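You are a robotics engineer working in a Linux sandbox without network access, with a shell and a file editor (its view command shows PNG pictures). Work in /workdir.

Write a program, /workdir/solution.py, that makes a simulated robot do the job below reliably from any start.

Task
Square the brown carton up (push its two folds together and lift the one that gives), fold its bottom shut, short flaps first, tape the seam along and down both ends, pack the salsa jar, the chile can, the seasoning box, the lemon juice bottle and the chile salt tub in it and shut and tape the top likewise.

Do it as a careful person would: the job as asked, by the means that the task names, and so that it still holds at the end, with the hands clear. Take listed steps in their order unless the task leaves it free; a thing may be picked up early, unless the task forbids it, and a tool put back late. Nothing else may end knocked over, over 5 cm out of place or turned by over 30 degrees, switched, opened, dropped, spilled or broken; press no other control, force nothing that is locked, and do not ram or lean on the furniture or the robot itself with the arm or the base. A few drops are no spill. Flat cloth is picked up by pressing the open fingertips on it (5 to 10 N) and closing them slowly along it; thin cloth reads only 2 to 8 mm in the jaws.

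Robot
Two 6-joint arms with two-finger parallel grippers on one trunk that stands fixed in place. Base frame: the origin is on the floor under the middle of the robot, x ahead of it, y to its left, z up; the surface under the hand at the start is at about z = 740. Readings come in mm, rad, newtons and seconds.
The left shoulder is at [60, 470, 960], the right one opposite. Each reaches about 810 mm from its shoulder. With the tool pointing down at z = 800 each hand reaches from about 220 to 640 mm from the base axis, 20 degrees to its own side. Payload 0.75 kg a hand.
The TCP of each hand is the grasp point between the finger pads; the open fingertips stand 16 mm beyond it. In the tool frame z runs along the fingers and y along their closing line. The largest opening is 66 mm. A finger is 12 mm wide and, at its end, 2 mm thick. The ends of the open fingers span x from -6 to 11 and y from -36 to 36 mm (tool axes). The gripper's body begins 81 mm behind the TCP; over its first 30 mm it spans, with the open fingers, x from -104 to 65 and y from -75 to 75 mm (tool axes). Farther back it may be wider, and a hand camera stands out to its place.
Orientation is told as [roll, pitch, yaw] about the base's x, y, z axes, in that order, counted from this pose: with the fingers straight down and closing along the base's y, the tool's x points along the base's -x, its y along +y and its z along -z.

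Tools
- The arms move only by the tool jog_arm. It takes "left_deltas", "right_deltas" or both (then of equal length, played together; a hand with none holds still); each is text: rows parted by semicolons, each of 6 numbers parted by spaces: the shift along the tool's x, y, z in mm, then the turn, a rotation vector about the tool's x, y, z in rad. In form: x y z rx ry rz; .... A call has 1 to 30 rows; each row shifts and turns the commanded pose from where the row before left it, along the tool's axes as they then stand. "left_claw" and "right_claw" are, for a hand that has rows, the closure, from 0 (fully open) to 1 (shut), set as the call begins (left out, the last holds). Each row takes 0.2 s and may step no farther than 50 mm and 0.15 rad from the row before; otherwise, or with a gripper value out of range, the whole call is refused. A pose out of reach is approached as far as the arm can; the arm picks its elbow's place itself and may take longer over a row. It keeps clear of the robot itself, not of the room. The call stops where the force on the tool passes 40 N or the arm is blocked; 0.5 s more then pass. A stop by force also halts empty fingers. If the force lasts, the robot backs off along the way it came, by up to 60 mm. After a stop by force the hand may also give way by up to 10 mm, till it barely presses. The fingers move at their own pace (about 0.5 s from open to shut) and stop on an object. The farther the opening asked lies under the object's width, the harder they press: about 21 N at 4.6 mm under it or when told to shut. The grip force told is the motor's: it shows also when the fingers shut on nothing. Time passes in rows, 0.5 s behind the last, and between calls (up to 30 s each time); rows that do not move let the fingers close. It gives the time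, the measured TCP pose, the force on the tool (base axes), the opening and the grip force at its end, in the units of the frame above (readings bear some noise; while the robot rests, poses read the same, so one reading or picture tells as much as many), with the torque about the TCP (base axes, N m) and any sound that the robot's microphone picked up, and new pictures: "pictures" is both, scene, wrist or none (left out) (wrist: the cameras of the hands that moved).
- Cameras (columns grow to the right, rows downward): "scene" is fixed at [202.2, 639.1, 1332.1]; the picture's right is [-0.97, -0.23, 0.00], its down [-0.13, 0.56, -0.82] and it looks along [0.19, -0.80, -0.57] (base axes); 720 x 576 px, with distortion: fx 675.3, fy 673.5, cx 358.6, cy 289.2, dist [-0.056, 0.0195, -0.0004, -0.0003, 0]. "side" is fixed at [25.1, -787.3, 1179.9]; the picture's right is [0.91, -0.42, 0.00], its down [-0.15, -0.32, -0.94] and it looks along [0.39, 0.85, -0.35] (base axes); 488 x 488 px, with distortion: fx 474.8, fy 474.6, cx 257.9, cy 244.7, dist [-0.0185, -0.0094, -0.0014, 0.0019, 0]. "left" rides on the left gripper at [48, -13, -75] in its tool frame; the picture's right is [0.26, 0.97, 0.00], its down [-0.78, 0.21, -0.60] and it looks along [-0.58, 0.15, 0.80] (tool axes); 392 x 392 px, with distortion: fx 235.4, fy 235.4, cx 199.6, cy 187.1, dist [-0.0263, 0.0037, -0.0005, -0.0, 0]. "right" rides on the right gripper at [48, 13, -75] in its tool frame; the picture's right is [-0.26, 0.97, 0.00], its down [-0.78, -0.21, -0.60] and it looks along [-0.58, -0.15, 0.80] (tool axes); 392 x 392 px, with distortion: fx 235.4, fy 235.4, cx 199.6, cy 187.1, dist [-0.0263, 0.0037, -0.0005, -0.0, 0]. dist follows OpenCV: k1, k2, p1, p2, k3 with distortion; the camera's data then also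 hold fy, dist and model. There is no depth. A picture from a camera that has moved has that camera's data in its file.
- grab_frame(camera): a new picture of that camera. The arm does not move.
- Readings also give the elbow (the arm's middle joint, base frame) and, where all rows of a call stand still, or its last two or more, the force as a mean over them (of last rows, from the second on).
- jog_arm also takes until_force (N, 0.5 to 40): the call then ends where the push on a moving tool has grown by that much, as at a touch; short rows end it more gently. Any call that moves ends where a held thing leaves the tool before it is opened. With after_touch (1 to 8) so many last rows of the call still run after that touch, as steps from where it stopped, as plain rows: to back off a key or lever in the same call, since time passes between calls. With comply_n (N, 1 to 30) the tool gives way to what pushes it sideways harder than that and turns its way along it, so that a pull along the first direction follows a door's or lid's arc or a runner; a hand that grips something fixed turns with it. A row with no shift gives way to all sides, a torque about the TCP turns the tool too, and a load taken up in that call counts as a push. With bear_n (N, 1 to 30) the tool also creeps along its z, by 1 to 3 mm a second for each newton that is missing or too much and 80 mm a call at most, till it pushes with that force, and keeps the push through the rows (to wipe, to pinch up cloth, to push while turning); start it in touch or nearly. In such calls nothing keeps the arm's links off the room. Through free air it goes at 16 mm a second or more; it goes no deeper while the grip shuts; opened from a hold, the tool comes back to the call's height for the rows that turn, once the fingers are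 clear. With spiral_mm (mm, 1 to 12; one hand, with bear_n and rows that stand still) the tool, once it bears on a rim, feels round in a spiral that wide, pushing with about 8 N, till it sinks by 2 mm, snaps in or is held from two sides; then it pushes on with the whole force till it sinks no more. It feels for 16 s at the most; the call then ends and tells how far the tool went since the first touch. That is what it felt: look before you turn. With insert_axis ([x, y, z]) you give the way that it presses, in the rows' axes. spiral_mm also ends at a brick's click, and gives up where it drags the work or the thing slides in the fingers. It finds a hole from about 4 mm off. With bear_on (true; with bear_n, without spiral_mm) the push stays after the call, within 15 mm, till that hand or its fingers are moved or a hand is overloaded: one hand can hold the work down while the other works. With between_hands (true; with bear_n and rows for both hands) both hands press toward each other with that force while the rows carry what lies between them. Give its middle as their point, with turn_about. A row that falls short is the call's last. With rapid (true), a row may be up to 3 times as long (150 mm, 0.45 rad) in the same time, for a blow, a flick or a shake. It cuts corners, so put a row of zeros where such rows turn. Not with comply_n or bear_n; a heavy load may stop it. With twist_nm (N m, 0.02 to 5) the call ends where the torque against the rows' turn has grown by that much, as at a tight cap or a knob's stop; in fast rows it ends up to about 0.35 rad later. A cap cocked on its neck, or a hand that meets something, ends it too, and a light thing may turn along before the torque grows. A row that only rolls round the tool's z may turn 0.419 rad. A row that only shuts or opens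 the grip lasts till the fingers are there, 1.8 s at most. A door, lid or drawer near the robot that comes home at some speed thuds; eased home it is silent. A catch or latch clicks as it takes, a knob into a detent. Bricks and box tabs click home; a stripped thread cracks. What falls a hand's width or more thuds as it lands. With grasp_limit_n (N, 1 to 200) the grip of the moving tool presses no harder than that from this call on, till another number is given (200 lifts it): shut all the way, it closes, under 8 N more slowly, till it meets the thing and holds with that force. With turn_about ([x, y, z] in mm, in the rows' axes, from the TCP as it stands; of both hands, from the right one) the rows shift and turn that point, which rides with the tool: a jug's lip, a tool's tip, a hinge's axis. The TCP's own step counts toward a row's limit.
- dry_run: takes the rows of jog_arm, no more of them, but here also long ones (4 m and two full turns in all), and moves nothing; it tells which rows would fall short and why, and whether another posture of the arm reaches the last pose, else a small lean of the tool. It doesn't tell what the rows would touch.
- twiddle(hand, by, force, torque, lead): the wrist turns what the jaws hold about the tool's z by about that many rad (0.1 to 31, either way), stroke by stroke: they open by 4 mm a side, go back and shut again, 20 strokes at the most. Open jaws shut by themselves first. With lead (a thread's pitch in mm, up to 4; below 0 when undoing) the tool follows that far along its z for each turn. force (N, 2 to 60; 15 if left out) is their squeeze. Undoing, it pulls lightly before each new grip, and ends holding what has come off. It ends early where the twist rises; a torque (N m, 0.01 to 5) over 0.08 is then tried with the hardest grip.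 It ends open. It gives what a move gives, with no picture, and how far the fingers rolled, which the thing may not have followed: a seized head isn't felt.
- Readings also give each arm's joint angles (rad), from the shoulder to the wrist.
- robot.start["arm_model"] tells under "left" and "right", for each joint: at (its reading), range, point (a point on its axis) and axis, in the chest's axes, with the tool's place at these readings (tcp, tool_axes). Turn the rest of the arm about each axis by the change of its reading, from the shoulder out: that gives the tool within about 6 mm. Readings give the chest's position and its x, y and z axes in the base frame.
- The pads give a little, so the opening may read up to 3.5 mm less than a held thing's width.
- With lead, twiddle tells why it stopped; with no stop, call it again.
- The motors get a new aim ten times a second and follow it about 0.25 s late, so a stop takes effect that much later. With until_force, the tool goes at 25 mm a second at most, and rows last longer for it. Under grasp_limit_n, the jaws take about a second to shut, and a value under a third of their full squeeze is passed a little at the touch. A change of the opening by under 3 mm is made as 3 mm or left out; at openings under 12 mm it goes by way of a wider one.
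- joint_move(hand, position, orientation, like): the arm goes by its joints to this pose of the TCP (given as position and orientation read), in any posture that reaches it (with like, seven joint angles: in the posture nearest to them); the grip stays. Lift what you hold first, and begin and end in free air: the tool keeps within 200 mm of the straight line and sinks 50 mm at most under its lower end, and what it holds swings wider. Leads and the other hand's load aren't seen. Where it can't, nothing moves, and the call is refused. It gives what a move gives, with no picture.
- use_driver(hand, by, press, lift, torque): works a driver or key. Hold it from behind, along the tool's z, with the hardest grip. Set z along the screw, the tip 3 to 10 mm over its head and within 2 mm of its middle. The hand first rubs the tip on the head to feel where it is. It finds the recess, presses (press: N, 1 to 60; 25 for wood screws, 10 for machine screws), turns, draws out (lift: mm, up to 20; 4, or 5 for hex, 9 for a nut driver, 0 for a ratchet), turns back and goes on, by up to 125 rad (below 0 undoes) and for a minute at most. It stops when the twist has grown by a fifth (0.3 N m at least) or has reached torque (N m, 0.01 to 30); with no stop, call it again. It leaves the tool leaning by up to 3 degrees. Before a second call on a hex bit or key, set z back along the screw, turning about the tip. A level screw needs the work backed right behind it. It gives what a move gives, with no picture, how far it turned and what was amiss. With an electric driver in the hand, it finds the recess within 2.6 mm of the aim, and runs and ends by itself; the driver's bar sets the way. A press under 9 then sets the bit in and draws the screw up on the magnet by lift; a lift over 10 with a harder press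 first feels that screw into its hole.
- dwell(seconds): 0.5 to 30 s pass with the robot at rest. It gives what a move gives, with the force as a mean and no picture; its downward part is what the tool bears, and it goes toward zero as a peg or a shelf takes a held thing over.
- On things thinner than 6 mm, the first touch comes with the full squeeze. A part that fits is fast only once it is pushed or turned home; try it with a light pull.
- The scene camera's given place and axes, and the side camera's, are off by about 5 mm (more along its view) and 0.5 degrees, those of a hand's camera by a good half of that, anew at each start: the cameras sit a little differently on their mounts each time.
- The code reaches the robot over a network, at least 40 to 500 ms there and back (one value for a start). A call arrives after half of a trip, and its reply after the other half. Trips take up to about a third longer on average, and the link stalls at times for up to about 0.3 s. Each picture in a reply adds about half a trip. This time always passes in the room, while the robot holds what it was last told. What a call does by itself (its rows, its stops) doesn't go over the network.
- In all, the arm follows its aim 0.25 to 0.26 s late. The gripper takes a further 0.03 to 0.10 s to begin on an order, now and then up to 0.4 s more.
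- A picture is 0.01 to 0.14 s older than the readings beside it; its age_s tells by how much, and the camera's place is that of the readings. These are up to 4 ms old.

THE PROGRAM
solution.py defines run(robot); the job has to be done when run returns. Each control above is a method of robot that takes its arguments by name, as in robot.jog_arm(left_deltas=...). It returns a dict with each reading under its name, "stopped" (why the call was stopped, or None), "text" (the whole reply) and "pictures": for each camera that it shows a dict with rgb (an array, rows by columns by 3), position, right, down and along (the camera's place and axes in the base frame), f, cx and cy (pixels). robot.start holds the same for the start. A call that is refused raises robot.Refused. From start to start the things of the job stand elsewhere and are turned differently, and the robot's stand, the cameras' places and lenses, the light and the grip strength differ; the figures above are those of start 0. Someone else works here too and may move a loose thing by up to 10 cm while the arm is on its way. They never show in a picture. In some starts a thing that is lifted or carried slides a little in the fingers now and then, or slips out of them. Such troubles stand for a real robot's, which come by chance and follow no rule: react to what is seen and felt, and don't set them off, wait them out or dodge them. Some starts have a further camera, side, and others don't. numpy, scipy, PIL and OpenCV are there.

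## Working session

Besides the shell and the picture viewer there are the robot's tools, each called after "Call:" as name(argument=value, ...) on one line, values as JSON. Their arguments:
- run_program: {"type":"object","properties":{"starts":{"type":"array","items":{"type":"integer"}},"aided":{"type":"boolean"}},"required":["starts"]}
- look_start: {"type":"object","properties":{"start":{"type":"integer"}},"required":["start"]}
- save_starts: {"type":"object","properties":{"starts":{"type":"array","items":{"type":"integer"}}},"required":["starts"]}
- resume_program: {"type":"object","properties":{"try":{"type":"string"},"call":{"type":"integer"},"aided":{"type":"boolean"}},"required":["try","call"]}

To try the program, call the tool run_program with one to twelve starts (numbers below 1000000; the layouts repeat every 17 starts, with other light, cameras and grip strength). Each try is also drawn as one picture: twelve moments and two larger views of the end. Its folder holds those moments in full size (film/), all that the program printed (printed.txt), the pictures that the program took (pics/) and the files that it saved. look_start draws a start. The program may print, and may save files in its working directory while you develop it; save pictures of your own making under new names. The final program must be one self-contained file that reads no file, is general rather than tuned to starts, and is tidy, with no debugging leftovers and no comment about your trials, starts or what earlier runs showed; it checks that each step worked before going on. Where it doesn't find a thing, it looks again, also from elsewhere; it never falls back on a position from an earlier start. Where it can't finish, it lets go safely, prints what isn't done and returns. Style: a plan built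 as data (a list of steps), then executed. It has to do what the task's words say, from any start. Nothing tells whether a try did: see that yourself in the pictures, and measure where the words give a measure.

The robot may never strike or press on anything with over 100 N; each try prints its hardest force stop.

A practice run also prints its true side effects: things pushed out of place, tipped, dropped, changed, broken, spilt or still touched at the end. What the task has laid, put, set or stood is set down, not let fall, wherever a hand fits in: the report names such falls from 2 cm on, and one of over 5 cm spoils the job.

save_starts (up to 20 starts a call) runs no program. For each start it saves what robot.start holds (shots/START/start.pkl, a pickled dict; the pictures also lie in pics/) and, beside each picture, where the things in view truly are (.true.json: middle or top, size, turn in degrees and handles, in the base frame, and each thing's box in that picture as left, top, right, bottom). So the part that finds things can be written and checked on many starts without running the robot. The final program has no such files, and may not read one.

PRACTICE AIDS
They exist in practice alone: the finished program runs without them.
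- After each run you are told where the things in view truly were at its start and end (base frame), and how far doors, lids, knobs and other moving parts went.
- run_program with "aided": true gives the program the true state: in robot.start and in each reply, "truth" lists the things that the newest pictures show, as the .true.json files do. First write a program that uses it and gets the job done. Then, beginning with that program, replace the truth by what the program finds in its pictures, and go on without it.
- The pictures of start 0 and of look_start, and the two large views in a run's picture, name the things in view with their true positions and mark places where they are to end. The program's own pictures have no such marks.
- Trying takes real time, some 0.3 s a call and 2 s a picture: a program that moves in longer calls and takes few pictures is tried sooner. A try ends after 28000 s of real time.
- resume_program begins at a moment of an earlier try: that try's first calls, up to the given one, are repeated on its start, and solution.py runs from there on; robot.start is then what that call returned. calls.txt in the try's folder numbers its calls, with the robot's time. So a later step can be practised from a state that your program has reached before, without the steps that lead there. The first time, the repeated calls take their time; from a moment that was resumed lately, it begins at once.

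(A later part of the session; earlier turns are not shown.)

```bash
cd /workdir && cat src/f_rig.py src/g_things.py
```

```text
class Arm:
    """One arm: where it truly is, and what it must be told to get somewhere in spite of sag and friction."""
    STIFFNESS = np.array([100.0, 240.0, 300.0, 70.0, 125.0, 30.0])

    def __init__(self, hand, linkage, calibration, start):
        self.hand, self.linkage, self.calibration = hand, linkage, calibration
        self.lag = np.array([[0, 2.3], [-15, 10], [-7, 8], [0, 4], [0, 4], [0, 3.5]]) / 1000
        self.doubt = np.tile(np.diag([6e-3, 2e-3]) ** 2, (6, 1, 1))
        self.way, self.push, self.adrift = np.zeros(6), np.zeros(3), False
        self.carry([])
        self.note(start)
        self.aim, self.told = self.read, self.read + self.lag[:, 0]

    def note(self, reply):
        self.read = np.array(reply[f'{self.hand}_joint angles'])[Linkage.JOINTS]
        self.gap, self.grip = reply[f'{self.hand}_finger_gap'], reply[f'{self.hand}_gripper_force']
        self.force = np.array(reply.get(f'{self.hand}_mean force', reply[f'{self.hand}_wrist_force']))

    def carry(self, blocks, point=(0.0, 0.0, 0.0)):
        """Note what the hand holds, as blocks in the tool's axes, and the point that it presses with."""
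        self.cargo, self.load, self.point = blocks, [block.skin(15) for block in blocks], np.array(point)

    @property
    def joints(self):
        return self.read + self.calibration.zero(self.hand)

    @property
    def goal(self):
        """The true joint angles that the arm was last sent to."""
        return self.aim + self.calibration.zero(self.hand)

    @property
    def pose(self):
        return self.linkage.pose(self.joints)

    @property
    def target(self):
        return self.linkage.pose(self.goal)

    def tip(self, side=0.0):
        place, frame = self.pose
        return place + frame @ [0.0, side, 16.0]

    def steady(self):
        """What the arm must be told to stay at its aim in free air."""
        return self.aim + self.lag[:, 0] + self.lag[:, 1] * self.way

    def row(self, q, push, limit):
        """The row that sends the arm to true joint angles, where it presses with a force; with no angles it stands still."""
        if q is None:
            return '0 0 0 0 0 0'
        aim = q - self.calibration.zero(self.hand)
        self.way = np.clip(self.way + (aim - self.aim) / 0.0015, -1, 1)
        self.aim, self.push = aim, push
        told = self.steady()
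        if push.any():
            told = told + self.linkage.jacobian(q, self.point).T @ push / 1000 / self.STIFFNESS
        before = self.linkage.pose(self.told)
        for share in (1.0, 0.9, 0.8, 0.6, 0.4, 0.2):
            reached = self.told + share * (told - self.told)
            after = self.linkage.pose(reached)
            row = np.r_[(after[0] - before[0]) @ before[1], turn_of(before[1].T @ after[1])]
            if norm(row[:3]) < 49.5 * limit and norm(row[3:]) < 0.149 * limit:
                break
        self.told = reached
        return ' '.join(f'{value:.5f}' for value in row)

    def learn(self):
        """Improve sag and friction from where the arm came to rest in free air."""
        for j in range(6):
            use = np.array([1.0, self.way[j]])
            self.doubt[j] += np.diag([3e-3, 2e-4]) ** 2
            gain = self.doubt[j] @ use / (use @ self.doubt[j] @ use + 1e-3 ** 2)
            self.lag[j] += gain * (self.told[j] - self.read[j] - use @ self.lag[j])
            self.doubt[j] -= np.outer(gain, use @ self.doubt[j])
        self.lag[:, 1] = np.clip(self.lag[:, 1], 0.001, 0.016)

    def halt(self, slack):
        """Note that the arm has stopped on its way; it is slack if the robot has taken its place for what it was told."""
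        self.aim, self.push, self.adrift = self.read, np.zeros(3), True
        self.told = self.read if slack else self.steady()
        self.doubt[:, 0, 0] += 6e-3 ** 2

    def blocks(self, q=None, laden=True):
        """The arm, the hand and what it holds as blocks."""
        elbow, wrist, place, frame = self.linkage.links(self.joints if q is None else q)
        parts = PALM[self.hand] + [Block((0, side * (self.gap / 2 + 12), -27), (18, 12, 43)) for side in (-1, 1)]
        limbs = [Block((a + b) / 2, (38, 38, norm(b - a) / 2 + 20), axes(b - a, x=UP + 0.01 * AHEAD), 25)
                 for a, b in ((self.linkage.shoulder, elbow), (elbow, wrist))]
        return limbs + [part.moved(place, frame) for part in parts + self.cargo * laden]

    def points(self, q, gap):
        """Points all over the hand and on what it carries."""
        place, frame = self.linkage.pose(q)
        return place + np.vstack([hand_points(self.hand, gap)] + self.load) @ frame.T


class Rig:
    """Both arms and the cameras. Poses are true ones, in the base frame; a station maps hands to poses."""

    def __init__(self, robot):
        self.robot = robot
        linkages = {hand: Linkage(hand, robot.start) for hand in HANDS}
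        self.calibration = Calibration(linkages)
        self.arms = {hand: Arm(hand, linkages[hand], self.calibration, robot.start) for hand in HANDS}
        self.fixed_cameras = [camera for camera in ('scene', 'side') if camera in robot.start['pictures']]
        self.things = {'ledge': [LEDGE], 'table': [Block((400, 0, TABLE_Z - 50), (900, 900, 50))],
                       'shoulders': [Block(one.shoulder - 60 * UP, (48, 48, 115), rounding=48) for one in linkages.values()]}
        self.casts = {camera: np.zeros(2) for camera in Calibration.SLOTS}

    def note(self, reply):
        for arm in self.arms.values():
            arm.note(reply)
        return reply

    def picture(self, camera):
        """A new picture, with what the arms cover marked."""
        reply = self.robot.grab_frame(camera=camera)
        own = self.arms.get(camera)
        picture = Picture(camera, reply['pictures'][camera], own.read if own else None, self.casts[camera])
        pose = self.calibration.camera(picture)
        for arm in self.arms.values():
            if arm is own:
                place, frame = arm.pose
                for side in (-1, 1):
                    picture.hide(place + finger_points(arm.gap, side) @ frame.T, pose, 8)
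            else:
                for block in arm.blocks(laden=False):
                    picture.hide(block.corners(), pose, 4)
        return picture

    def play(self, paths, claw=None, push=None, **options):
        """Run the arms through lists of true joint angles."""
        count = max(len(path) for path in paths.values())
        before = {hand: self.arms[hand].push for hand in paths}
        for first in range(0, count, 30):
            call = dict(options)
            for hand, path in paths.items():
                last = np.array((push or {}).get(hand, np.zeros(3)), float)
                call[f'{hand}_deltas'] = '; '.join(
                    self.arms[hand].row(path[min(k, len(path) - 1)], last + (before[hand] - last) * max(1 - (k + 1) / min(count, 4), 0),
                                        3 if options.get('rapid') else 1) for k in range(first, min(first + 30, count)))
                if hand in (claw or {}):
                    call[f'{hand}_claw'] = float(np.clip(1 - claw[hand] / 66, 0, 1))
            reply = self.note(self.robot.jog_arm(**call))
            stopped = reply['stopped']
            short = re.search(r'hand out of reach.*?row (\d+).*?short by ([\d.]+) mm', reply['text'])
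            if stopped or short:
                for hand in paths:
                    self.arms[hand].halt(slack=bool(stopped))
                require(not stopped or 'until_force' in options, f'the arm was stopped: {stopped}')
                require(stopped or (count - first - int(short[1]) < 3 and float(short[2]) < 12), 'a hand fell short of a pose')
                return

    def anchor(self, hand):
        """Rows only ever shift the robot's aim; this move by the joints sets it, so that it is known."""
        arm = self.arms[hand]
        told = arm.steady()
        place, frame = arm.linkage.pose(told)
        angles = Rotation.from_matrix(frame @ TOOL_AT_REST).as_euler('xyz')
        with contextlib.suppress(self.robot.Refused):
            self.note(self.robot.joint_move(hand=hand, position=place.tolist(), orientation=angles.tolist(),
                                            like=np.insert(told, 2, 0.0).tolist()))
            arm.told, arm.adrift = told, False

    def joint_path(self, hand, poses, q=None):
        """The joint angles along poses, or None if the arm cannot follow them."""
        linkage, path = self.arms[hand].linkage, [self.arms[hand].goal if q is None else q]
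        for pose in poses:
            q = linkage.nearest(pose, path[-1])
            if q is None or linkage.room(q - self.calibration.zero(hand)) < 0.02 or np.abs(q - path[-1]).max() > 0.6:
                return None
            path.append(q)
        return path[1:]

    def go(self, *stations, step=30.0, swing=0.1, **options):
        """Move in straight lines through stations. `claw` maps hands to openings, `push` to forces."""
        poses = {hand: [self.arms[hand].target] for hand in stations[0]}
        for station in stations:
            count = max(len(line(poses[hand][-1], station[hand], step, swing)) for hand in poses)
            for hand, way in poses.items():
                way += line(way[-1], station[hand], count=count)
        paths = {hand: self.joint_path(hand, way[1:]) for hand, way in poses.items()}
        require(all(paths.values()), 'a pose is out of reach')
        return self.play(paths, **options)

    def shift(self, shifts, **options):
        return self.go({hand: raised(self.arms[hand].target, by) for hand, by in shifts.items()}, **options)

    def claw(self, openings, rows=1, **options):
        """Work the fingers in rows that stand still, which last till the fingers are there."""
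        return self.play(dict.fromkeys(openings, [None] * rows), claw=openings, **options)

    def settle(self, *hands, within=1.8, tries=2):
        """In free air, correct what sag and friction have left."""
        for attempt in range(tries + 1):
            astray = []
            for hand in hands:
                arm = self.arms[hand]
                arm.learn()
                if norm(arm.pose[0] - arm.target[0]) > within and attempt < tries:
                    missing = arm.aim - arm.read
                    arm.way = np.where(np.abs(missing) > 0.0012, np.sign(missing), arm.way)
                    astray.append(hand)
            hands = astray
            if not hands:
                return
            self.play({hand: [self.arms[hand].goal] for hand in hands})

    def clearance(self, hand, path, gap, blocks):
        """The least distance between a hand and some blocks along a path."""
        return least_distance(np.vstack([self.arms[hand].points(q, gap) for q in path]), blocks)

    def obstacles(self, *but):
        return [block for name, blocks in self.things.items() if name not in but for block in blocks]

    def posture(self, hand, pose, room=0.08):
        """True joint angles for a pose with some room to the limits, or None."""
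        linkage = self.arms[hand].linkage
        q = linkage.posture(pose)
        return q if q is not None and linkage.room(q - self.calibration.zero(hand)) > room else None

    def workable(self, hand, poses, gap=66.0, but=None, room=0.08):
        """How well a hand can run through poses: its least clearance (mm, up to 100), or None if it cannot."""
        q = self.posture(hand, poses[0], room)
        way = [step for a, b in zip(poses, poses[1:]) for step in line(a, b, 25, 0.12)]
        path = None if q is None else self.joint_path(hand, poses[:1] + way, q)
        if path is None or min(self.arms[hand].linkage.room(q - self.calibration.zero(hand)) for q in path) < room:
            return None
        return 100.0 if but is None else self.clearance(hand, path, gap, self.obstacles(*but))

    def guard_room(self, hand, poses, gap):
        """How far a hand keeps from the ledge in some poses as the robot reads them; it goes no nearer than about 5 mm."""
        readings = [self.arms[hand].linkage.posture(pose) - self.calibration.zero(hand) for pose in poses]
        return self.clearance(hand, readings, gap, [LEDGE])

    def effort(self, hand, pose, start=None):
        """About how many seconds a hand takes to get to a pose."""
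        q = self.arms[hand].linkage.posture(pose)
        return float(np.abs((q - (self.arms[hand].goal if start is None else start)) * [2, 2, 2, 1, 1, 1]).max())

    def sweep(self, hand, postures, pace):
        """Joint angles that run evenly from posture to posture."""
        linkage, path = self.arms[hand].linkage, []
        for a, b in zip(postures, postures[1:]):
            poses = [linkage.pose(a + (b - a) * k / 6) for k in range(7)]
            need = max(max(norm(q[0] - p[0]) / 34, norm(turn_of(p[1].T @ q[1])) / 0.115) for p, q in zip(poses, poses[1:]))
            count = int(np.ceil(max(6 * need, np.abs(b - a).max() / 0.13, 0.1) / pace))
            path += [a + (b - a) * k / count for k in range(1, count + 1)]
        return path

    def route(self, hand, pose, gap, pace, things):
        """A way to a pose that keeps clear of some things: the direct one, else a longer one, else the freest one slowly."""
        arm = self.arms[hand]
        first, last = arm.goal, self.posture(hand, pose, 0.03)
        require(last is not None, 'a pose is out of reach')

        def rooms(begin, path):
            points = np.vstack([arm.points(q, arm.gap) for q in begin] + [arm.points(q, gap) for q in path])
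            return np.array([least_distance(points, blocks, 32.0) for blocks in things])

        ends = rooms([first], [last])
        margins = np.minimum(np.minimum(0.7 * ends - 1, ends - 4), 20)
        home, ups, tried = self.posture(hand, rest_pose(hand)), [], []
        for end in (arm.target, pose):
            back, *rise = (self.posture(hand, via) for via in (backed(end, 70), *(raised(end, by) for by in (50, 110, 180))))
            rise = [arm.linkage.eased(q) for q in rise if q is not None]
            ups.append([[], rise] + [[q] for q in (*rise, back) if q is not None])
        plans = [[first] + a + middle + b[::-1] + [last] for a in ups[0] for b in ups[1] for middle in ([], [home])]
        for plan in sorted(plans, key=lambda qs: sum(np.abs((b - a) * [3, 3, 3, 1, 1, 1]).max() + 0.1 for a, b in zip(qs, qs[1:]))):
            path = self.sweep(hand, plan, 1.0)
            room = rooms(path[:5], path)
            if (room >= margins).all():
                return self.sweep(hand, plan, pace)
            if (room >= np.minimum(margins, 5)).all():
                tried.append((room[room < margins].min(), plan))
        require(tried, f'no free way for the {hand} hand')
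        return self.sweep(hand, max(tried, key=lambda one: one[0])[1], min(pace, 0.8))

    def travel(self, station, claw=None, pace=1.9, within=None):
        """Move through free air to a station, round whatever is known to be in the way."""
        gaps = {hand: (claw or {}).get(hand, self.arms[hand].gap) for hand in station}
        things = [*self.things.values()] + [self.arms[hand].blocks() for hand in HANDS if hand not in station]
        paths = {hand: self.route(hand, pose, gaps[hand], pace, things) for hand, pose in station.items()}
        if len(paths) == 2:
            pairs = [[paths[hand][min(k, len(paths[hand]) - 1)] for hand in HANDS] for k in range(max(map(len, paths.values())))]
            apart = [self.clearance('left', [a], gaps['left'], self.arms['right'].blocks(b)) for a, b in pairs]
            if min(apart) < min(30, apart[0] - 2, apart[-1] - 2):
                outer = max(HANDS, key=lambda hand: -SIDE[hand] * self.arms[hand].pose[0][1])
                self.travel({outer: rest_pose(outer)}, None, pace)
                for hand in (OTHER[outer], outer):
                    self.travel({hand: station[hand]}, claw, pace, within)
                return
        rest = int(pace > 1)
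        self.play({hand: path + path[-1:] * rest for hand, path in paths.items()}, claw, **({'rapid': True} if rest else {}))
        for hand in station:
            if self.arms[hand].adrift:
                self.anchor(hand)
        self.settle(*station, within=within or 0, tries=2 if within else 0)


def rest_pose(hand):
    """Where a hand waits, clear of the work."""
    return np.array([270.0, -SIDE[hand] * 330.0, 1060.0]), axes(-UP, x=-AHEAD)


def view_pose(hand, place, at, side):
    """The tool's pose at a place whose camera, on the given side of the hand, sees a point clear of the fingers."""
    seat, sight = np.array([48.0, 13.0 * SIDE[hand], -75.0]), axes([-0.31, -0.08 * SIDE[hand], 0.95], x=AHEAD)
    place, frame = np.array(place, float), np.zeros((3, 3))
    for _ in range(3):
        frame = axes(at - place - frame @ seat, x=side) @ sight.T
    return place, frame
GUN_GRIP, GUN_ROLLER, GUN_ROLL = np.array([-93.8, -16.9, 29.0]), np.array([141.5, -50.5, 29.0]), (36.0, 8.5)


def lathe(*rings, at=(0.0, 0.0)):
    """Points on rings, each given by its radius and height."""
    return np.array([[*at, z] + radius * heading(angle) for radius, z in rings for angle in range(0, 360, 15)])


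class Thing:
    """A loose thing: coloured convex parts, blocks to keep clear of, and the width, depth and force of its grip.

    It looks the same after a turn by its period (0 if it is round); the part with the number `mark` gives it away.
    """

    def __init__(self, name, parts, solids, grip, period=0, mark=0):
        self.name, self.parts, self.solids, self.period, self.mark = name, parts, solids, period, mark
        self.grip, self.depth, self.squeeze = grip
        self.height = max(solid.corners()[:, 2].max() for solid in solids)
        self.foot, self.yaw, self.hold, self.score, self.shown = None, 0.0, None, 0.0, 0.0
        self.upset = np.zeros(3), np.eye(3)

    def tipped(self, place, frame, width, period):
        """The same thing, when a fall has shifted and turned it so; it is then gripped at another width."""
        shape = Thing(f'fallen {self.name}', [(colour, place + points @ frame.T) for colour, points in self.parts],
                      [solid.moved(place, frame) for solid in self.solids], (width, 0, self.squeeze), period)
        shape.upset = place, frame
        return shape

    def fallen(self):
        """The same thing, lying on its side with its top toward its y."""
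        half = self.solids[0].half
        return self.tipped(half[1] * UP - half[2] * heading(90), about(0, rad(-90)), 2 * half[1], 90 if self.period else 360)

    def blocks(self, foot=None, yaw=None):
        foot, frame = self.foot if foot is None else foot, about(2, rad(self.yaw if yaw is None else yaw))
        return [solid.moved(foot, frame) for solid in self.solids]

    def match(self, views, foot, yaw, reach, step):
        """The best place within reach of a guess, how well the colours fit there (up to 1) and how much was seen."""
        offsets = np.arange(-reach, reach + 0.01, step)
        shifts = np.stack(np.meshgrid(offsets, offsets, [0.0], indexing='ij'), -1)[:, :, 0]
        parts = [foot + points @ about(2, rad(yaw)).T for _, points in self.parts]
        middle, total, seen = np.vstack(parts).mean(0), np.zeros(shifts.shape[:2]), 0.0
        for picture, pose, evidence in views:
            pixels, depth = picture.project(np.vstack(parts), pose)
            if depth.min() < 70 or not picture.shows(pixels, depth, 0).any():
                continue
            moves = picture.project(middle + shifts, pose)[0] - picture.project(middle, pose)[0]
            pad = int(min(np.abs(moves).max(), 150)) + 2
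            low = np.maximum(np.floor(pixels.min(0)).astype(int) - 1, -pad)
            size = np.minimum(np.ceil(pixels.max(0)).astype(int) + 2, picture.size + pad) - low
            labels = np.zeros(size[::-1] * 2, np.uint8)
            for k, points in sorted(enumerate(parts), key=lambda part: -norm(part[1].mean(0) - pose[0])):
                outline = np.rint(((picture.project(points, pose)[0] - low) * 2 + 0.5) * 16).astype(np.int32)
                cv2.fillConvexPoly(labels, cv2.convexHull(outline), k + 1, shift=4)
            weight, fits = depth.mean() / picture.focal[0], 0
            for k, colour in ((k, colour) for k, (colour, _) in enumerate(self.parts) if colour):
                mask = cv2.resize((labels == k + 1).astype(np.float32), None, fx=0.5, fy=0.5, interpolation=cv2.INTER_AREA)
                fits = fits + cv2.matchTemplate(cut(evidence[colour], low - pad, size + 2 * pad), mask, cv2.TM_CCORR)
                seen += weight * (mask * cut(evidence['open'], low, size)).sum()
            total += weight * picture.sample(fits, moves + pad)
        best = np.unravel_index(total.argmax(), total.shape)
        return foot + shifts[best], total[best] / (seen + 250), seen

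    def refine(self, views, foot, yaw, swing):
        """Place, yaw, score and the amount seen near a guess."""
        mark = level(self.parts[self.mark][1].mean(0))
        for reach, step, turns in ((30, 2.0, np.arange(-swing, swing + 1, 15)), (8, 1.0, (-8, -4, 0, 4, 8)), (3, 0.5, (-2, -1, 0, 1, 2))):
            found = [(*self.match(views, foot + (about(2, rad(yaw)) - about(2, rad(yaw + by))) @ mark, yaw + by, reach, step), yaw + by)
                     for by in (turns if self.period else [0])]
            foot, score, seen, yaw = max(found, key=lambda one: one[1] * one[2] ** 0.5)
            if score < 0.15:
                break
        return foot, yaw, score, seen

    def guesses(self, views, floor):
        """Places where the colour of the marking part shows."""
        (colour, points), places = self.parts[self.mark], []
        middle = (points.min(0) + points.max(0)) / 2
        for picture, pose, evidence in views:
            mask = cv2.morphologyEx((evidence[colour] > 0.5).astype(np.uint8), cv2.MORPH_CLOSE, np.ones((5, 5), np.uint8))
            _, _, stats, centres = cv2.connectedComponentsWithStats(mask)
            for area, centre in zip(stats[1:, 4], centres[1:]):
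                ray = picture.rays(centre, pose)[0]
                distance = (floor + middle[2] - pose[0][2]) / min(ray[2], -0.1)
                place, area = pose[0] + ray * distance - middle, area * (distance / picture.focal[0]) ** 2
                if 200 < area < 14000 and -100 < place[0] < 740 and abs(place[1]) < 480:
                    places.append(level(place) + floor * UP)
        places.sort(key=lambda place: -sum(norm(place - other) < 25 for other in places))
        return [place for k, place in enumerate(places) if all(norm(place - other) > 18 for other in places[:k])][:16]

    def find(self, views, floor=TABLE_Z, near=None, taken=(), enough=0.4):
        """Look for the thing in pictures, each with its pose, outside the blocks taken; tells whether it was found."""
        colours = {colour for colour, _ in self.parts if colour}
        views = [(picture, pose, {'open': np.float32(picture.blind == 0), **{colour: picture.evidence(colour) for colour in colours}})
                 for picture, pose in views]
        found = [] if near is None else [self.refine(views, near, self.yaw, 0)]
        if not found or found[0][2] < enough + 0.15:
            found += [self.refine(views, place, 0.0, self.period / 2)
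                      for place in self.guesses(views, floor) if near is None or norm(place - near) < 150]
        found = [one for one in found if all(block.distance(one[0] + 20 * UP) > 8 for block in taken)]
        foot, yaw, self.score, self.shown = max(found, key=lambda one: (one[2] > enough, one[2] * one[3] ** 0.5), default=(None, 0, 0, 0))
        if self.score > enough:
            self.foot, self.yaw = foot, yaw
        return self.score > enough


def cut(image, low, size):
    """A window of an image, with zeros beyond its borders."""
    return cv2.warpAffine(image, np.float32([[1, 0, -low[0]], [0, 1, -low[1]]]), (int(size[0]), int(size[1])), flags=cv2.INTER_NEAREST)


def can(radius, height, at=(0.0, 0.0)):
    return Block((*at, height / 2), (radius, radius, height / 2), rounding=radius)


def groceries():
    box = Block((0, 0, 39), (38, 17, 39))
    return [
        Thing('salsa jar', [('red', lathe((26, 1), (28, 6), (28, 56), (25, 66))), ('gold', lathe((25.5, 66), (25.5, 76)))], [can(28, 76)], (56, 9, 18)),
        Thing('chile can', [('green', lathe((27, 1), (27, 59))), ('grey', lathe((27, 59), (27, 60)))], [can(27, 60)], (54, 2, 18)),
        Thing('seasoning box', [('blue', box.corners())], [box], (34, 7, 10), 180),
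        Thing('lemon juice bottle', [('yellow', lathe((20, 0), (21, 4), (21, 55), (10, 68))), ('green', lathe((9.5, 68), (9.5, 84)))], [can(21, 84)], (19, -3.5, 14)),
        Thing('chile salt tub', [('orange', lathe((20.5, 0), (20.5, 67))), ('black', lathe((21.5, 67), (21.5, 82)))], [can(21.5, 82)], (43, 6, 11))]


def tape_gun():
    """The tape gun lying on its side; its x runs from the handle to the roller."""
    handle = Block((-89, -17, 29), (64, 10, 15))
    parts = [('red', handle.corners()), (None, lathe((54, 2), (54, 53), at=GUN_ROLL)), ('red', lathe((38, 53), (38, 54), at=GUN_ROLL))]
    return Thing('tape gun', parts, [handle, can(54, 58, GUN_ROLL), Block((115, -35, 28), (40, 30, 28))], (20, 0, 200), 360, 2)


def on_edge(side, slope):
    """The shift and turn that stand the gun on its roll, the hub to one side and the nose raised by a slope."""
    frame = about(1, rad(-slope)) @ about(0, rad(-90 * side))
    return (56 - 2 * side) * UP - frame @ [*GUN_ROLL, 29], frame


def fallen_guns():
    """The other ways in which the tape gun can come to rest: on an edge, or on its hub."""
    gun = tape_gun()
    plate = np.array([(-40, -28, 0), (150, -58, 0), (150, -44, 0), (50, 28, 0), (-40, 4, 0)])
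    span = np.vstack([lathe((10, 5), (10, 53), at=GUN_ROLLER[:2]), [(85, 25, 5), (85, 25, 53)]])
    gun.parts[1:2] = [('glossy tape', gun.parts[1][1]), ('glossy tape', span), (None, plate), (None, lathe((54, 1), at=GUN_ROLL))]
    edges = [gun.tipped(*on_edge(side, slope), 35, 360) for side, slope in ((1, 21), (1, -49.5), (-1, 7))]
    return edges + [gun.tipped(56 * UP, about(0, np.pi), 20, 360)]
```

View /workdir/runs/135_start120/film.png

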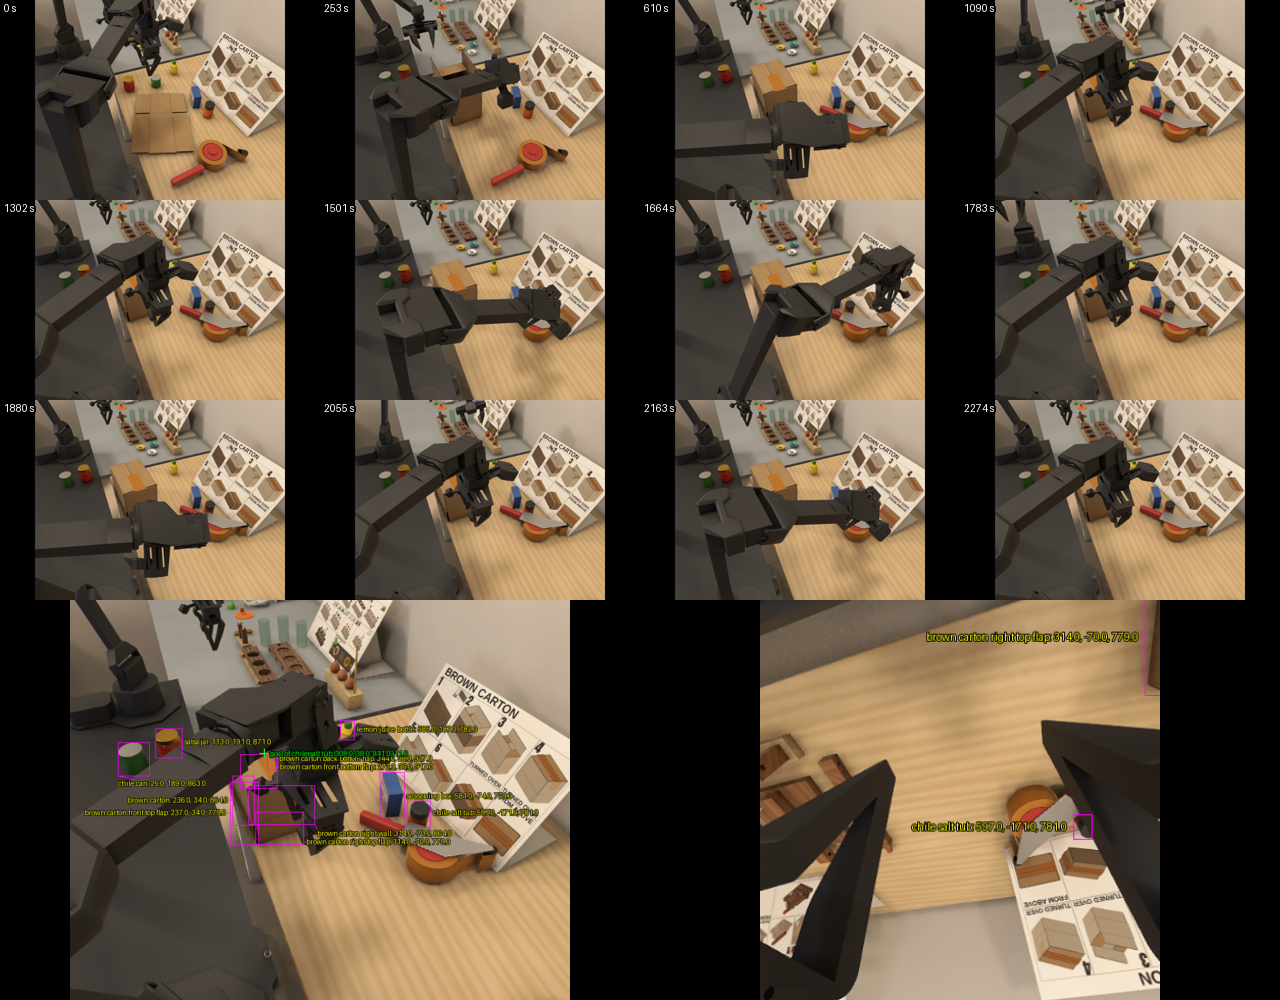

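View /workdir/runs/135_start159/film.png

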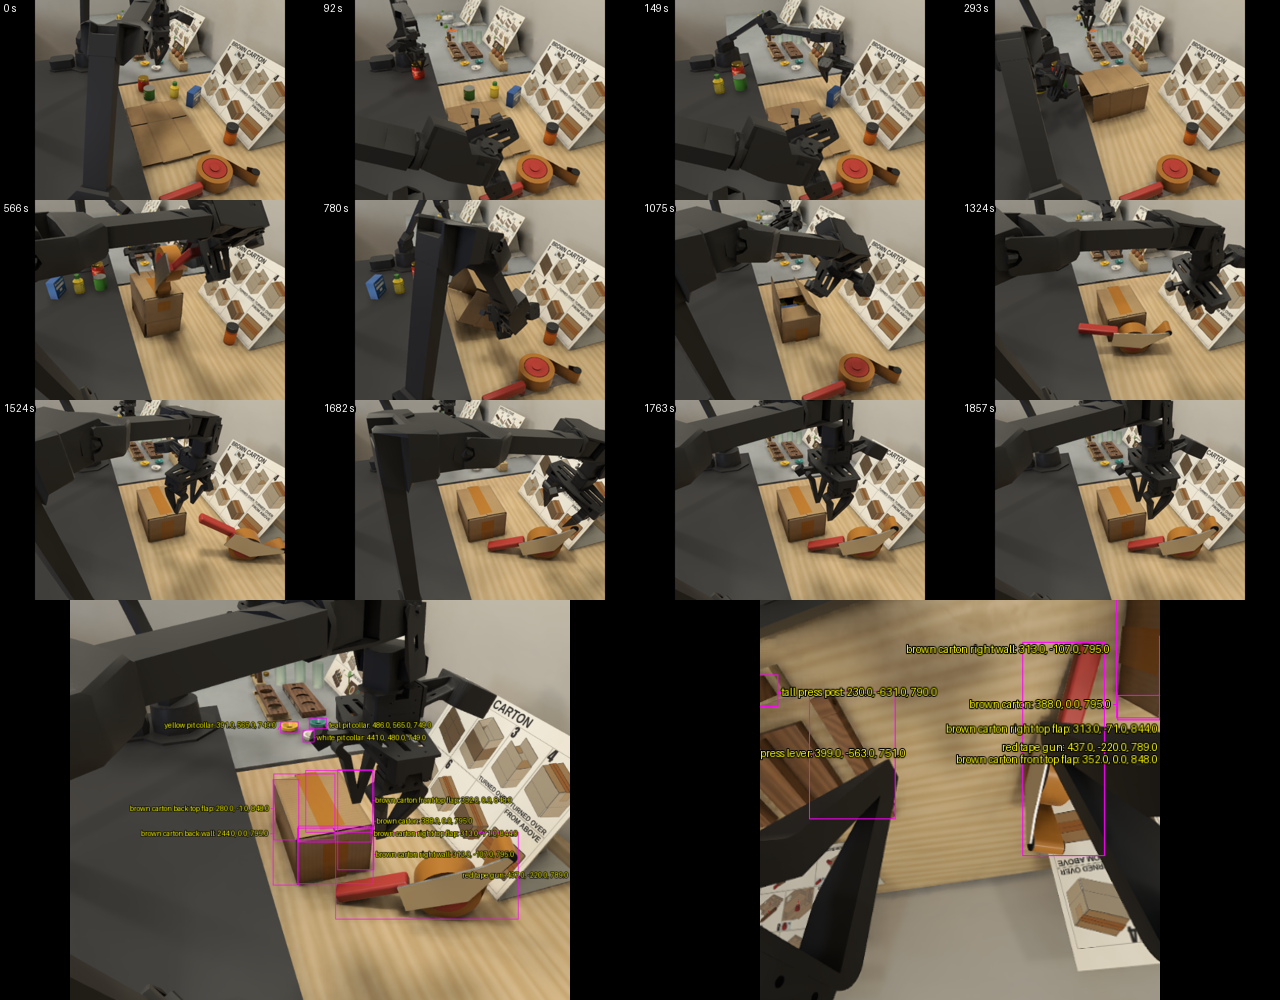

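View /workdir/runs/135_start213/film.png

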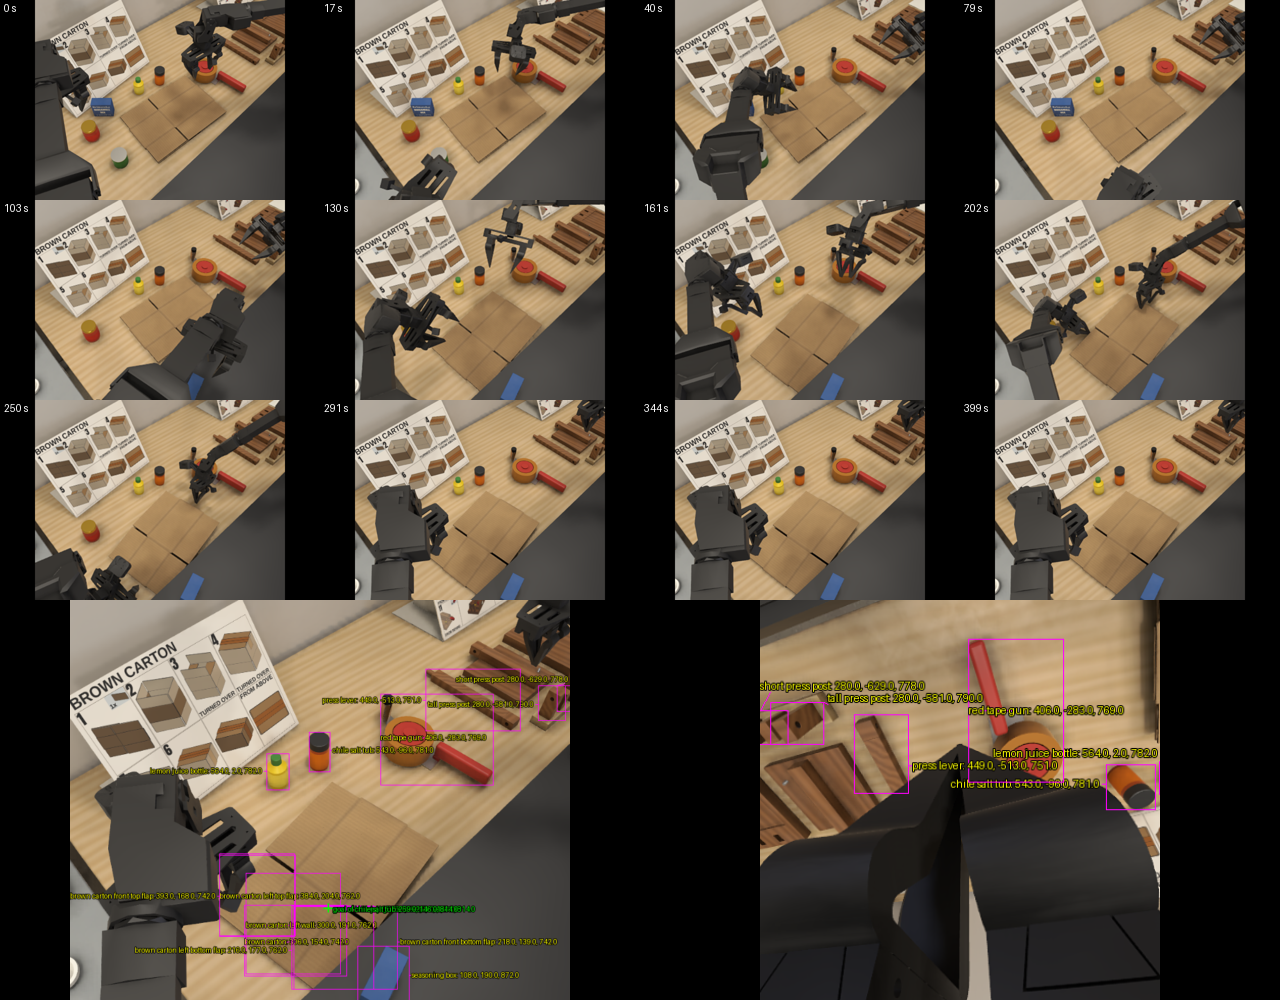

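View /workdir/runs/135_start286/film.png

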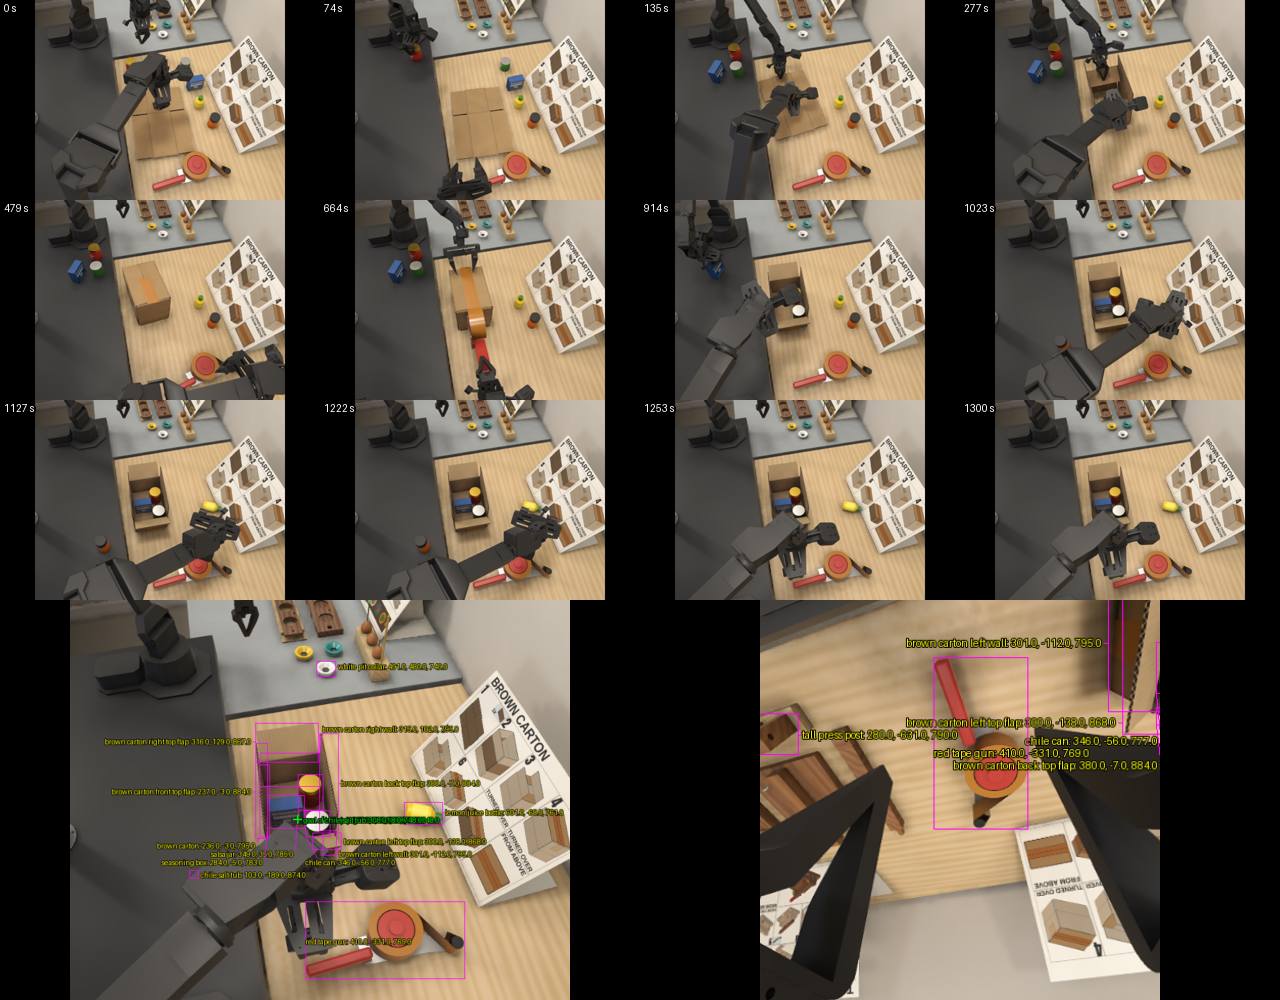

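```bash
cd /workdir && for s in 120 159 213 231 286; do echo "=== $s"; grep -n -i "stop\|left the" runs/135_start$s/calls.txt | cut -c1-200 | head; wc -l runs/135_start$s/calls.txt; done; head -5 runs/135_start120/calls.txt | cut -c1-300; cat dev/harness.py; cat dev/full.py; ls runs/135_start120/pics | head -5; cat runs/135_start231/printed.txt runs/135_start305/printed.txt
```

```text
=== 120
892 runs/135_start120/calls.txt
=== 159
833 runs/135_start159/calls.txt
=== 213
230 runs/135_start213/calls.txt
=== 231
606 runs/135_start231/calls.txt
=== 286
730 runs/135_start286/calls.txt
1 0.8 s joint_move
2 1.6 s joint_move
3 5.7 s jog_arm
4 5.8 s grab_frame
5 5.9 s grab_frame
"""dev runner: runs PLAN steps, saves the job after each step for resumes, logs truth"""
import sys,types,pickle,glob,time,resource,traceback,os
import numpy as np
resource.setrlimit(resource.RLIMIT_CPU,(900,900))
B=types.ModuleType('built'); sys.modules['built']=B
for _f in sorted(glob.glob('/workdir/src/*.py')): exec(compile(open(_f).read(),_f,'exec'),B.__dict__)
globals().update({k:v for k,v in B.__dict__.items() if not k.startswith('__')})
np.set_printoptions(precision=1,suppress=True,linewidth=220)
f0=lambda a:','.join('%.0f'%x for x in np.ravel(a))
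class Proxy:
    def __init__(s,robot): s.robot=robot; s.start=s.last=robot.start; s.Refused=robot.Refused; s.T={}; s.fresh={}; s.log=[]
    def __getattr__(s,n):
        if n.startswith('__'): raise AttributeError(n)
        def call(**k):
            r=getattr(s.robot,n)(**k); s.last=r if 'time_s' in r else s.last
            if n=='grab_frame': s.fresh={t['name']:t for t in r.get('truth') or []}; s.T.update(s.fresh)
            if r.get('stopped'): print('  STOP',r['time_s'],r['stopped'][:150])
            for l in r.get('text','').split('\n'):
                if ('heard' in l and l.replace('rip','').replace('snap','').strip(' ,')!='heard:') or 'short' in l: print('  ',r['time_s'],l[:150])
            s.log.append((n,k,{a:b for a,b in r.items() if a not in('pictures','text')})); return r
        return call
SEEN=[]; _pic=B.Rig.picture
def _keep(s,camera): p=_pic(s,camera); p.time=s.robot.last['time_s']; p.truth=dict(s.robot.fresh); p.pose=s.calibration.camera(p); SEEN.append(p); return p
B.Rig.picture=_keep
def key(r): return np.r_[r['time_s']/1.5,np.r_[r['left_joint angles'],r['right_joint angles']]/.01]
def save(job,k):
    P=job.rig.robot; job.rig.robot=None
    if type(P.robot).__name__!='Fake':
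        pickle.dump((job,k,P.T),open('job_%07.1f.pkl'%P.last['time_s'],'wb')); np.save('job_%07.1f.npy'%P.last['time_s'],key(P.last)); pickle.dump(P.log,open('log.pkl','wb')); pickle.dump(SEEN,open('seen_%07.1f.pkl'%P.last['time_s'],'wb')); SEEN.clear()
    job.rig.robot=P
B.Picture.__getstate__=lambda s:{k:v for k,v in s.__dict__.items() if k!='tones'}
def _set(s,d):
    s.__dict__.update(d); l=np.log(cv2.GaussianBlur(s.rgb.astype(np.float32),(0,0),0.8)+10); s.tones=np.dstack([l.mean(-1),l[...,0]-l[...,1],l[...,1]-l[...,2]])
B.Picture.__setstate__=_set
def load(run,t=None):
    fs=sorted(glob.glob(f'/workdir/runs/{run}*/job_*.pkl')); f=fs[-1] if t is None else min(fs,key=lambda f:abs(float(f[-11:-4])-t))
    return pickle.load(open(f,'rb'))
B.Thing.upset=(np.zeros(3),np.eye(3)); B.Arm.adrift=False; B.Arm.cargo=[]; B.Arm.point=np.zeros(3)
def begin(robot):
    P=Proxy(robot)
    if 'job' in vars(robot): job,k,P.T=robot.job
    elif robot.start['time_s']==0: return B.Job(P),0
    else:
        d,f=min((np.abs(np.load(f)-key(robot.start)).max(),f) for f in sorted(glob.glob('/workdir/runs/*/job_*.npy'))[::-1]); print('state',f[14:],'%.1f'%d); assert d<2
        job,k,P.T=pickle.load(open(f[:-3]+'pkl','rb'))
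    for t in B.groceries(): g=job.groceries[t.name]; g.grip,g.depth,g.parts,g.squeeze=t.grip,t.depth,t.parts,t.squeeze; job.gun.squeeze=200
    job.rig.robot=P; job.rig.note(robot.start); job.__dict__.setdefault('taped_end',0); job.__dict__.setdefault('strip_unchecked',False); return job,k
def truth(job,tag='',cam=None):
    P=job.rig.robot
    if cam: P.grab_frame(camera=cam)
    T=P.fresh; c=T.get('brown carton'); o=f"{tag} t={P.last['time_s']:.0f} "
    if c: o+=f"C {f0(c['centre'])} y{c['yaw']:.0f} t{c['tilt']} "
    w=[180-t['now'] if 'back' in n else t['now'] for n,t in T.items() if n.endswith('wall')]
    if w: o+='a=%.0f'%w[0]
    o+=''.join(f" {''.join(x[0] for x in n.split()[2:4]).upper()}={t['now']:.0f}" for n,t in sorted(T.items()) if 'flap' in n and abs(t['now'])>2.5 and not('bottom' in n and c and c['centre'][2]<815 and t['now']>85))
    if c and c['centre'][2]>785 and c['centre'][2]<815:
        for n in job.groceries:
            t=T.get(n)
            if t and norm(level(np.array(t['centre'])-c['centre']))<150: o+=f" {n.split()[-1]} {f0(t['centre'])}"+(f" t{t['tilt']}" if t.get('tilt',0)>2 else '')
    for h in getattr(job,'watch',()):
        a=job.arms[h]
        if a.pose[0][2]<1010: o+=f" |{h[0]} tip {f0(a.tip())} d{f0(a.target[0]-a.pose[0])} F{f0(a.force)} g{a.gap:.0f}"
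    print(o)
def belief(job):
    c=job.carton
    if c is not None: print('   b',f0(c.plates()[0][0]),'y%.0f'%bearing(c.frame[:,0]),'a=%.0f'%c.angles['walls'],' '.join(f"{''.join(x[0] for x in n.split()).upper()}={a:.0f}" for n,a in sorted(c.angles.items()) if n!='walls' and abs(a)>2.5 and not('bottom' in n and c.frame[2,1]>.5)))
def where(): return ''.join(l[:150].strip()+' / ' for l in traceback.format_exc().splitlines()[3:] if l.strip().startswith('File') and 'a_math' not in l).replace('File "/workdir/src/','').replace('", line ',':').replace('.py','')
def loud(fn):
    def f(job,*a):
        try: fn(job,*a)
        except Exception: print('  !!',where()); truth(job,'  !!','scene'); belief(job); raise
    return f
_acc=B.Job.accept
def _accept(s,fit):
    ok=_acc(s,fit); P=s.rig.robot
    if type(P.robot).__name__!='Fake' and (not ok or fit.score()<.5): print(f"  fit t={P.last['time_s']:.0f} {fit.score():.2f} n{fit.counts.sum():.0f}",ok)
    return ok
B.Job.accept=_accept
_tp=B.taped
def _taped(job,p): ok=_tp(job,p); ok or print('  not taped'); return ok
B.taped=_taped
def steps(job,k,last=99,retry=False):
    P=job.rig.robot
    for i in range(k,min(last+1,len(B.PLAN))):
        name,fn,*a=B.PLAN[i]; c0=time.process_time(); t0=P.last['time_s']
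        try: assert B.perform(job,name,loud(fn),*a) if retry else fn(job,*a) is None
        except Exception: print('FAILED',i,name); print(where(),traceback.format_exc().splitlines()[-1][:130]); save(job,i); truth(job,'','scene'); belief(job); return False
        P.grab_frame(camera='scene'); save(job,i+1); truth(job,f"== {i} ({P.last['time_s']-t0:.0f}s) {P.last['time_s']}"); i in(1,2) or 15<i<21 or belief(job)
    return True
def trace(job,hands='lr',cam='scene'):
    "truth after every Rig.go"
    go=B.Rig.go; job.watch=[h for h in HANDS if h[0] in hands]
    def g(s,*a,**k):
        r=go(s,*a,**k); truth(job,'  L%d'%[f.lineno for f in traceback.extract_stack() if 'f_rig' not in f.filename][-2],cam); return r
    B.Rig.go=g
def gun_truth(job):
    P=job.rig.robot; g=P.fresh.get('red tape gun')
    if not g or not g.get('handles'): return None
    c=np.array(g['centre']); d=np.array(g['handles'][0])-c; p,R=job.arms['right'].pose
    z=-R[:,0]; e=unit(-d); z=unit(z-e*(z@e)); f=np.cross(z,e); a=np.arctan2(16.9,93.8)
    x=e*np.cos(a)-f*np.sin(a); Rg=np.column_stack([x,np.cross(z,x),z]); return c+Rg@[141.5,-50.5,0],Rg
def gun_st(job,tag,cam='scene'):
    P=job.rig.robot; r=P.grab_frame(camera=cam); G=gun_truth(job); a=job.arms['right']; p,R=a.pose; T=P.T
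    from PIL import Image; Image.fromarray(r['pictures'][cam]['rgb']).save(tag+'.png')
    Mt=(np.array(T['brown carton']['centre'])+T['brown carton back wall']['centre'])/2; ut=heading(T['brown carton']['yaw']); ut*=-np.sign(ut[1])
    M,u,v=B.standing(job.carton); o,F=job.gun.hold; d=p+R@(o+F@B.GUN_ROLLER)-M
    s=f"{tag} t={P.last['time_s']:.0f} bel {f0([d@u,d@v,d[2]-55])}"
    if G: d=G[0]-Mt; s+=f" true {f0([d@ut,d@cross(UP,ut),d[2]-55])} n{np.degrees(np.arctan2(-G[1][2,1],-G[1][2,0])):.0f}"
    s+=f" M {f0(Mt)} y{T['brown carton']['yaw']:.0f} "+' '.join(f"{t['now']:.0f}" for n,t in sorted(T.items()) if 'flap' in n and abs(t['now'])>5 and ('front' in n or 'back' in n))
    job.gerr=(G[0]-Mt)-(p+R@(o+F@B.GUN_ROLLER)-M) if G else np.zeros(3)
    print(s,'d',f0(a.target[0]-p),'F',f0(a.force),'g%.1f'%a.gap,[(n,t.get('centre'),t.get('size')) for n,t in P.fresh.items() if 'tape' in n and 'gun' not in n] or '')
_mg=B.measure_gun
def _measure(job,pics):
    sc=_mg(job,pics)
    if sc<800 or np.abs((job.gun.seat-B.GUN_SEAT)/[14,9,12,3,7,5]).max()>1: print('  gun %.0f'%sc,f0(job.gun.seat))
    return sc
B.measure_gun=_measure
import sys,io; sys.path.insert(0,'/workdir/dev')
from harness import *
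def run(robot):
    out=sys.stdout; sys.stdout=open('full.txt','w')
    try: job,k=begin(robot); steps(job,k,retry=True)
    finally:
        sys.stdout.close(); sys.stdout=out; L=open('full.txt').read().splitlines()
        print('\n'.join(l[:170] for l in L if not l.startswith(('==','   b','  gun')) and not l.endswith('True')))
        print(' '.join(l.split()[1]+':'+l.split()[2][1:-2] for l in L if l.startswith('==')))
000_left.json
000_left.png
000_right.json
000_right.png
000_scene.json
Trouble in the step "tape the other half of the bottom": the arm was stopped: stopped in row 6 (right hand): the held thing left the tool; the commanded pose is now the measured one
The carton is packed, shut and taped.
Trouble in the step "pack the lemon juice bottle": a pose is out of reach
The carton is packed, shut and taped.
```

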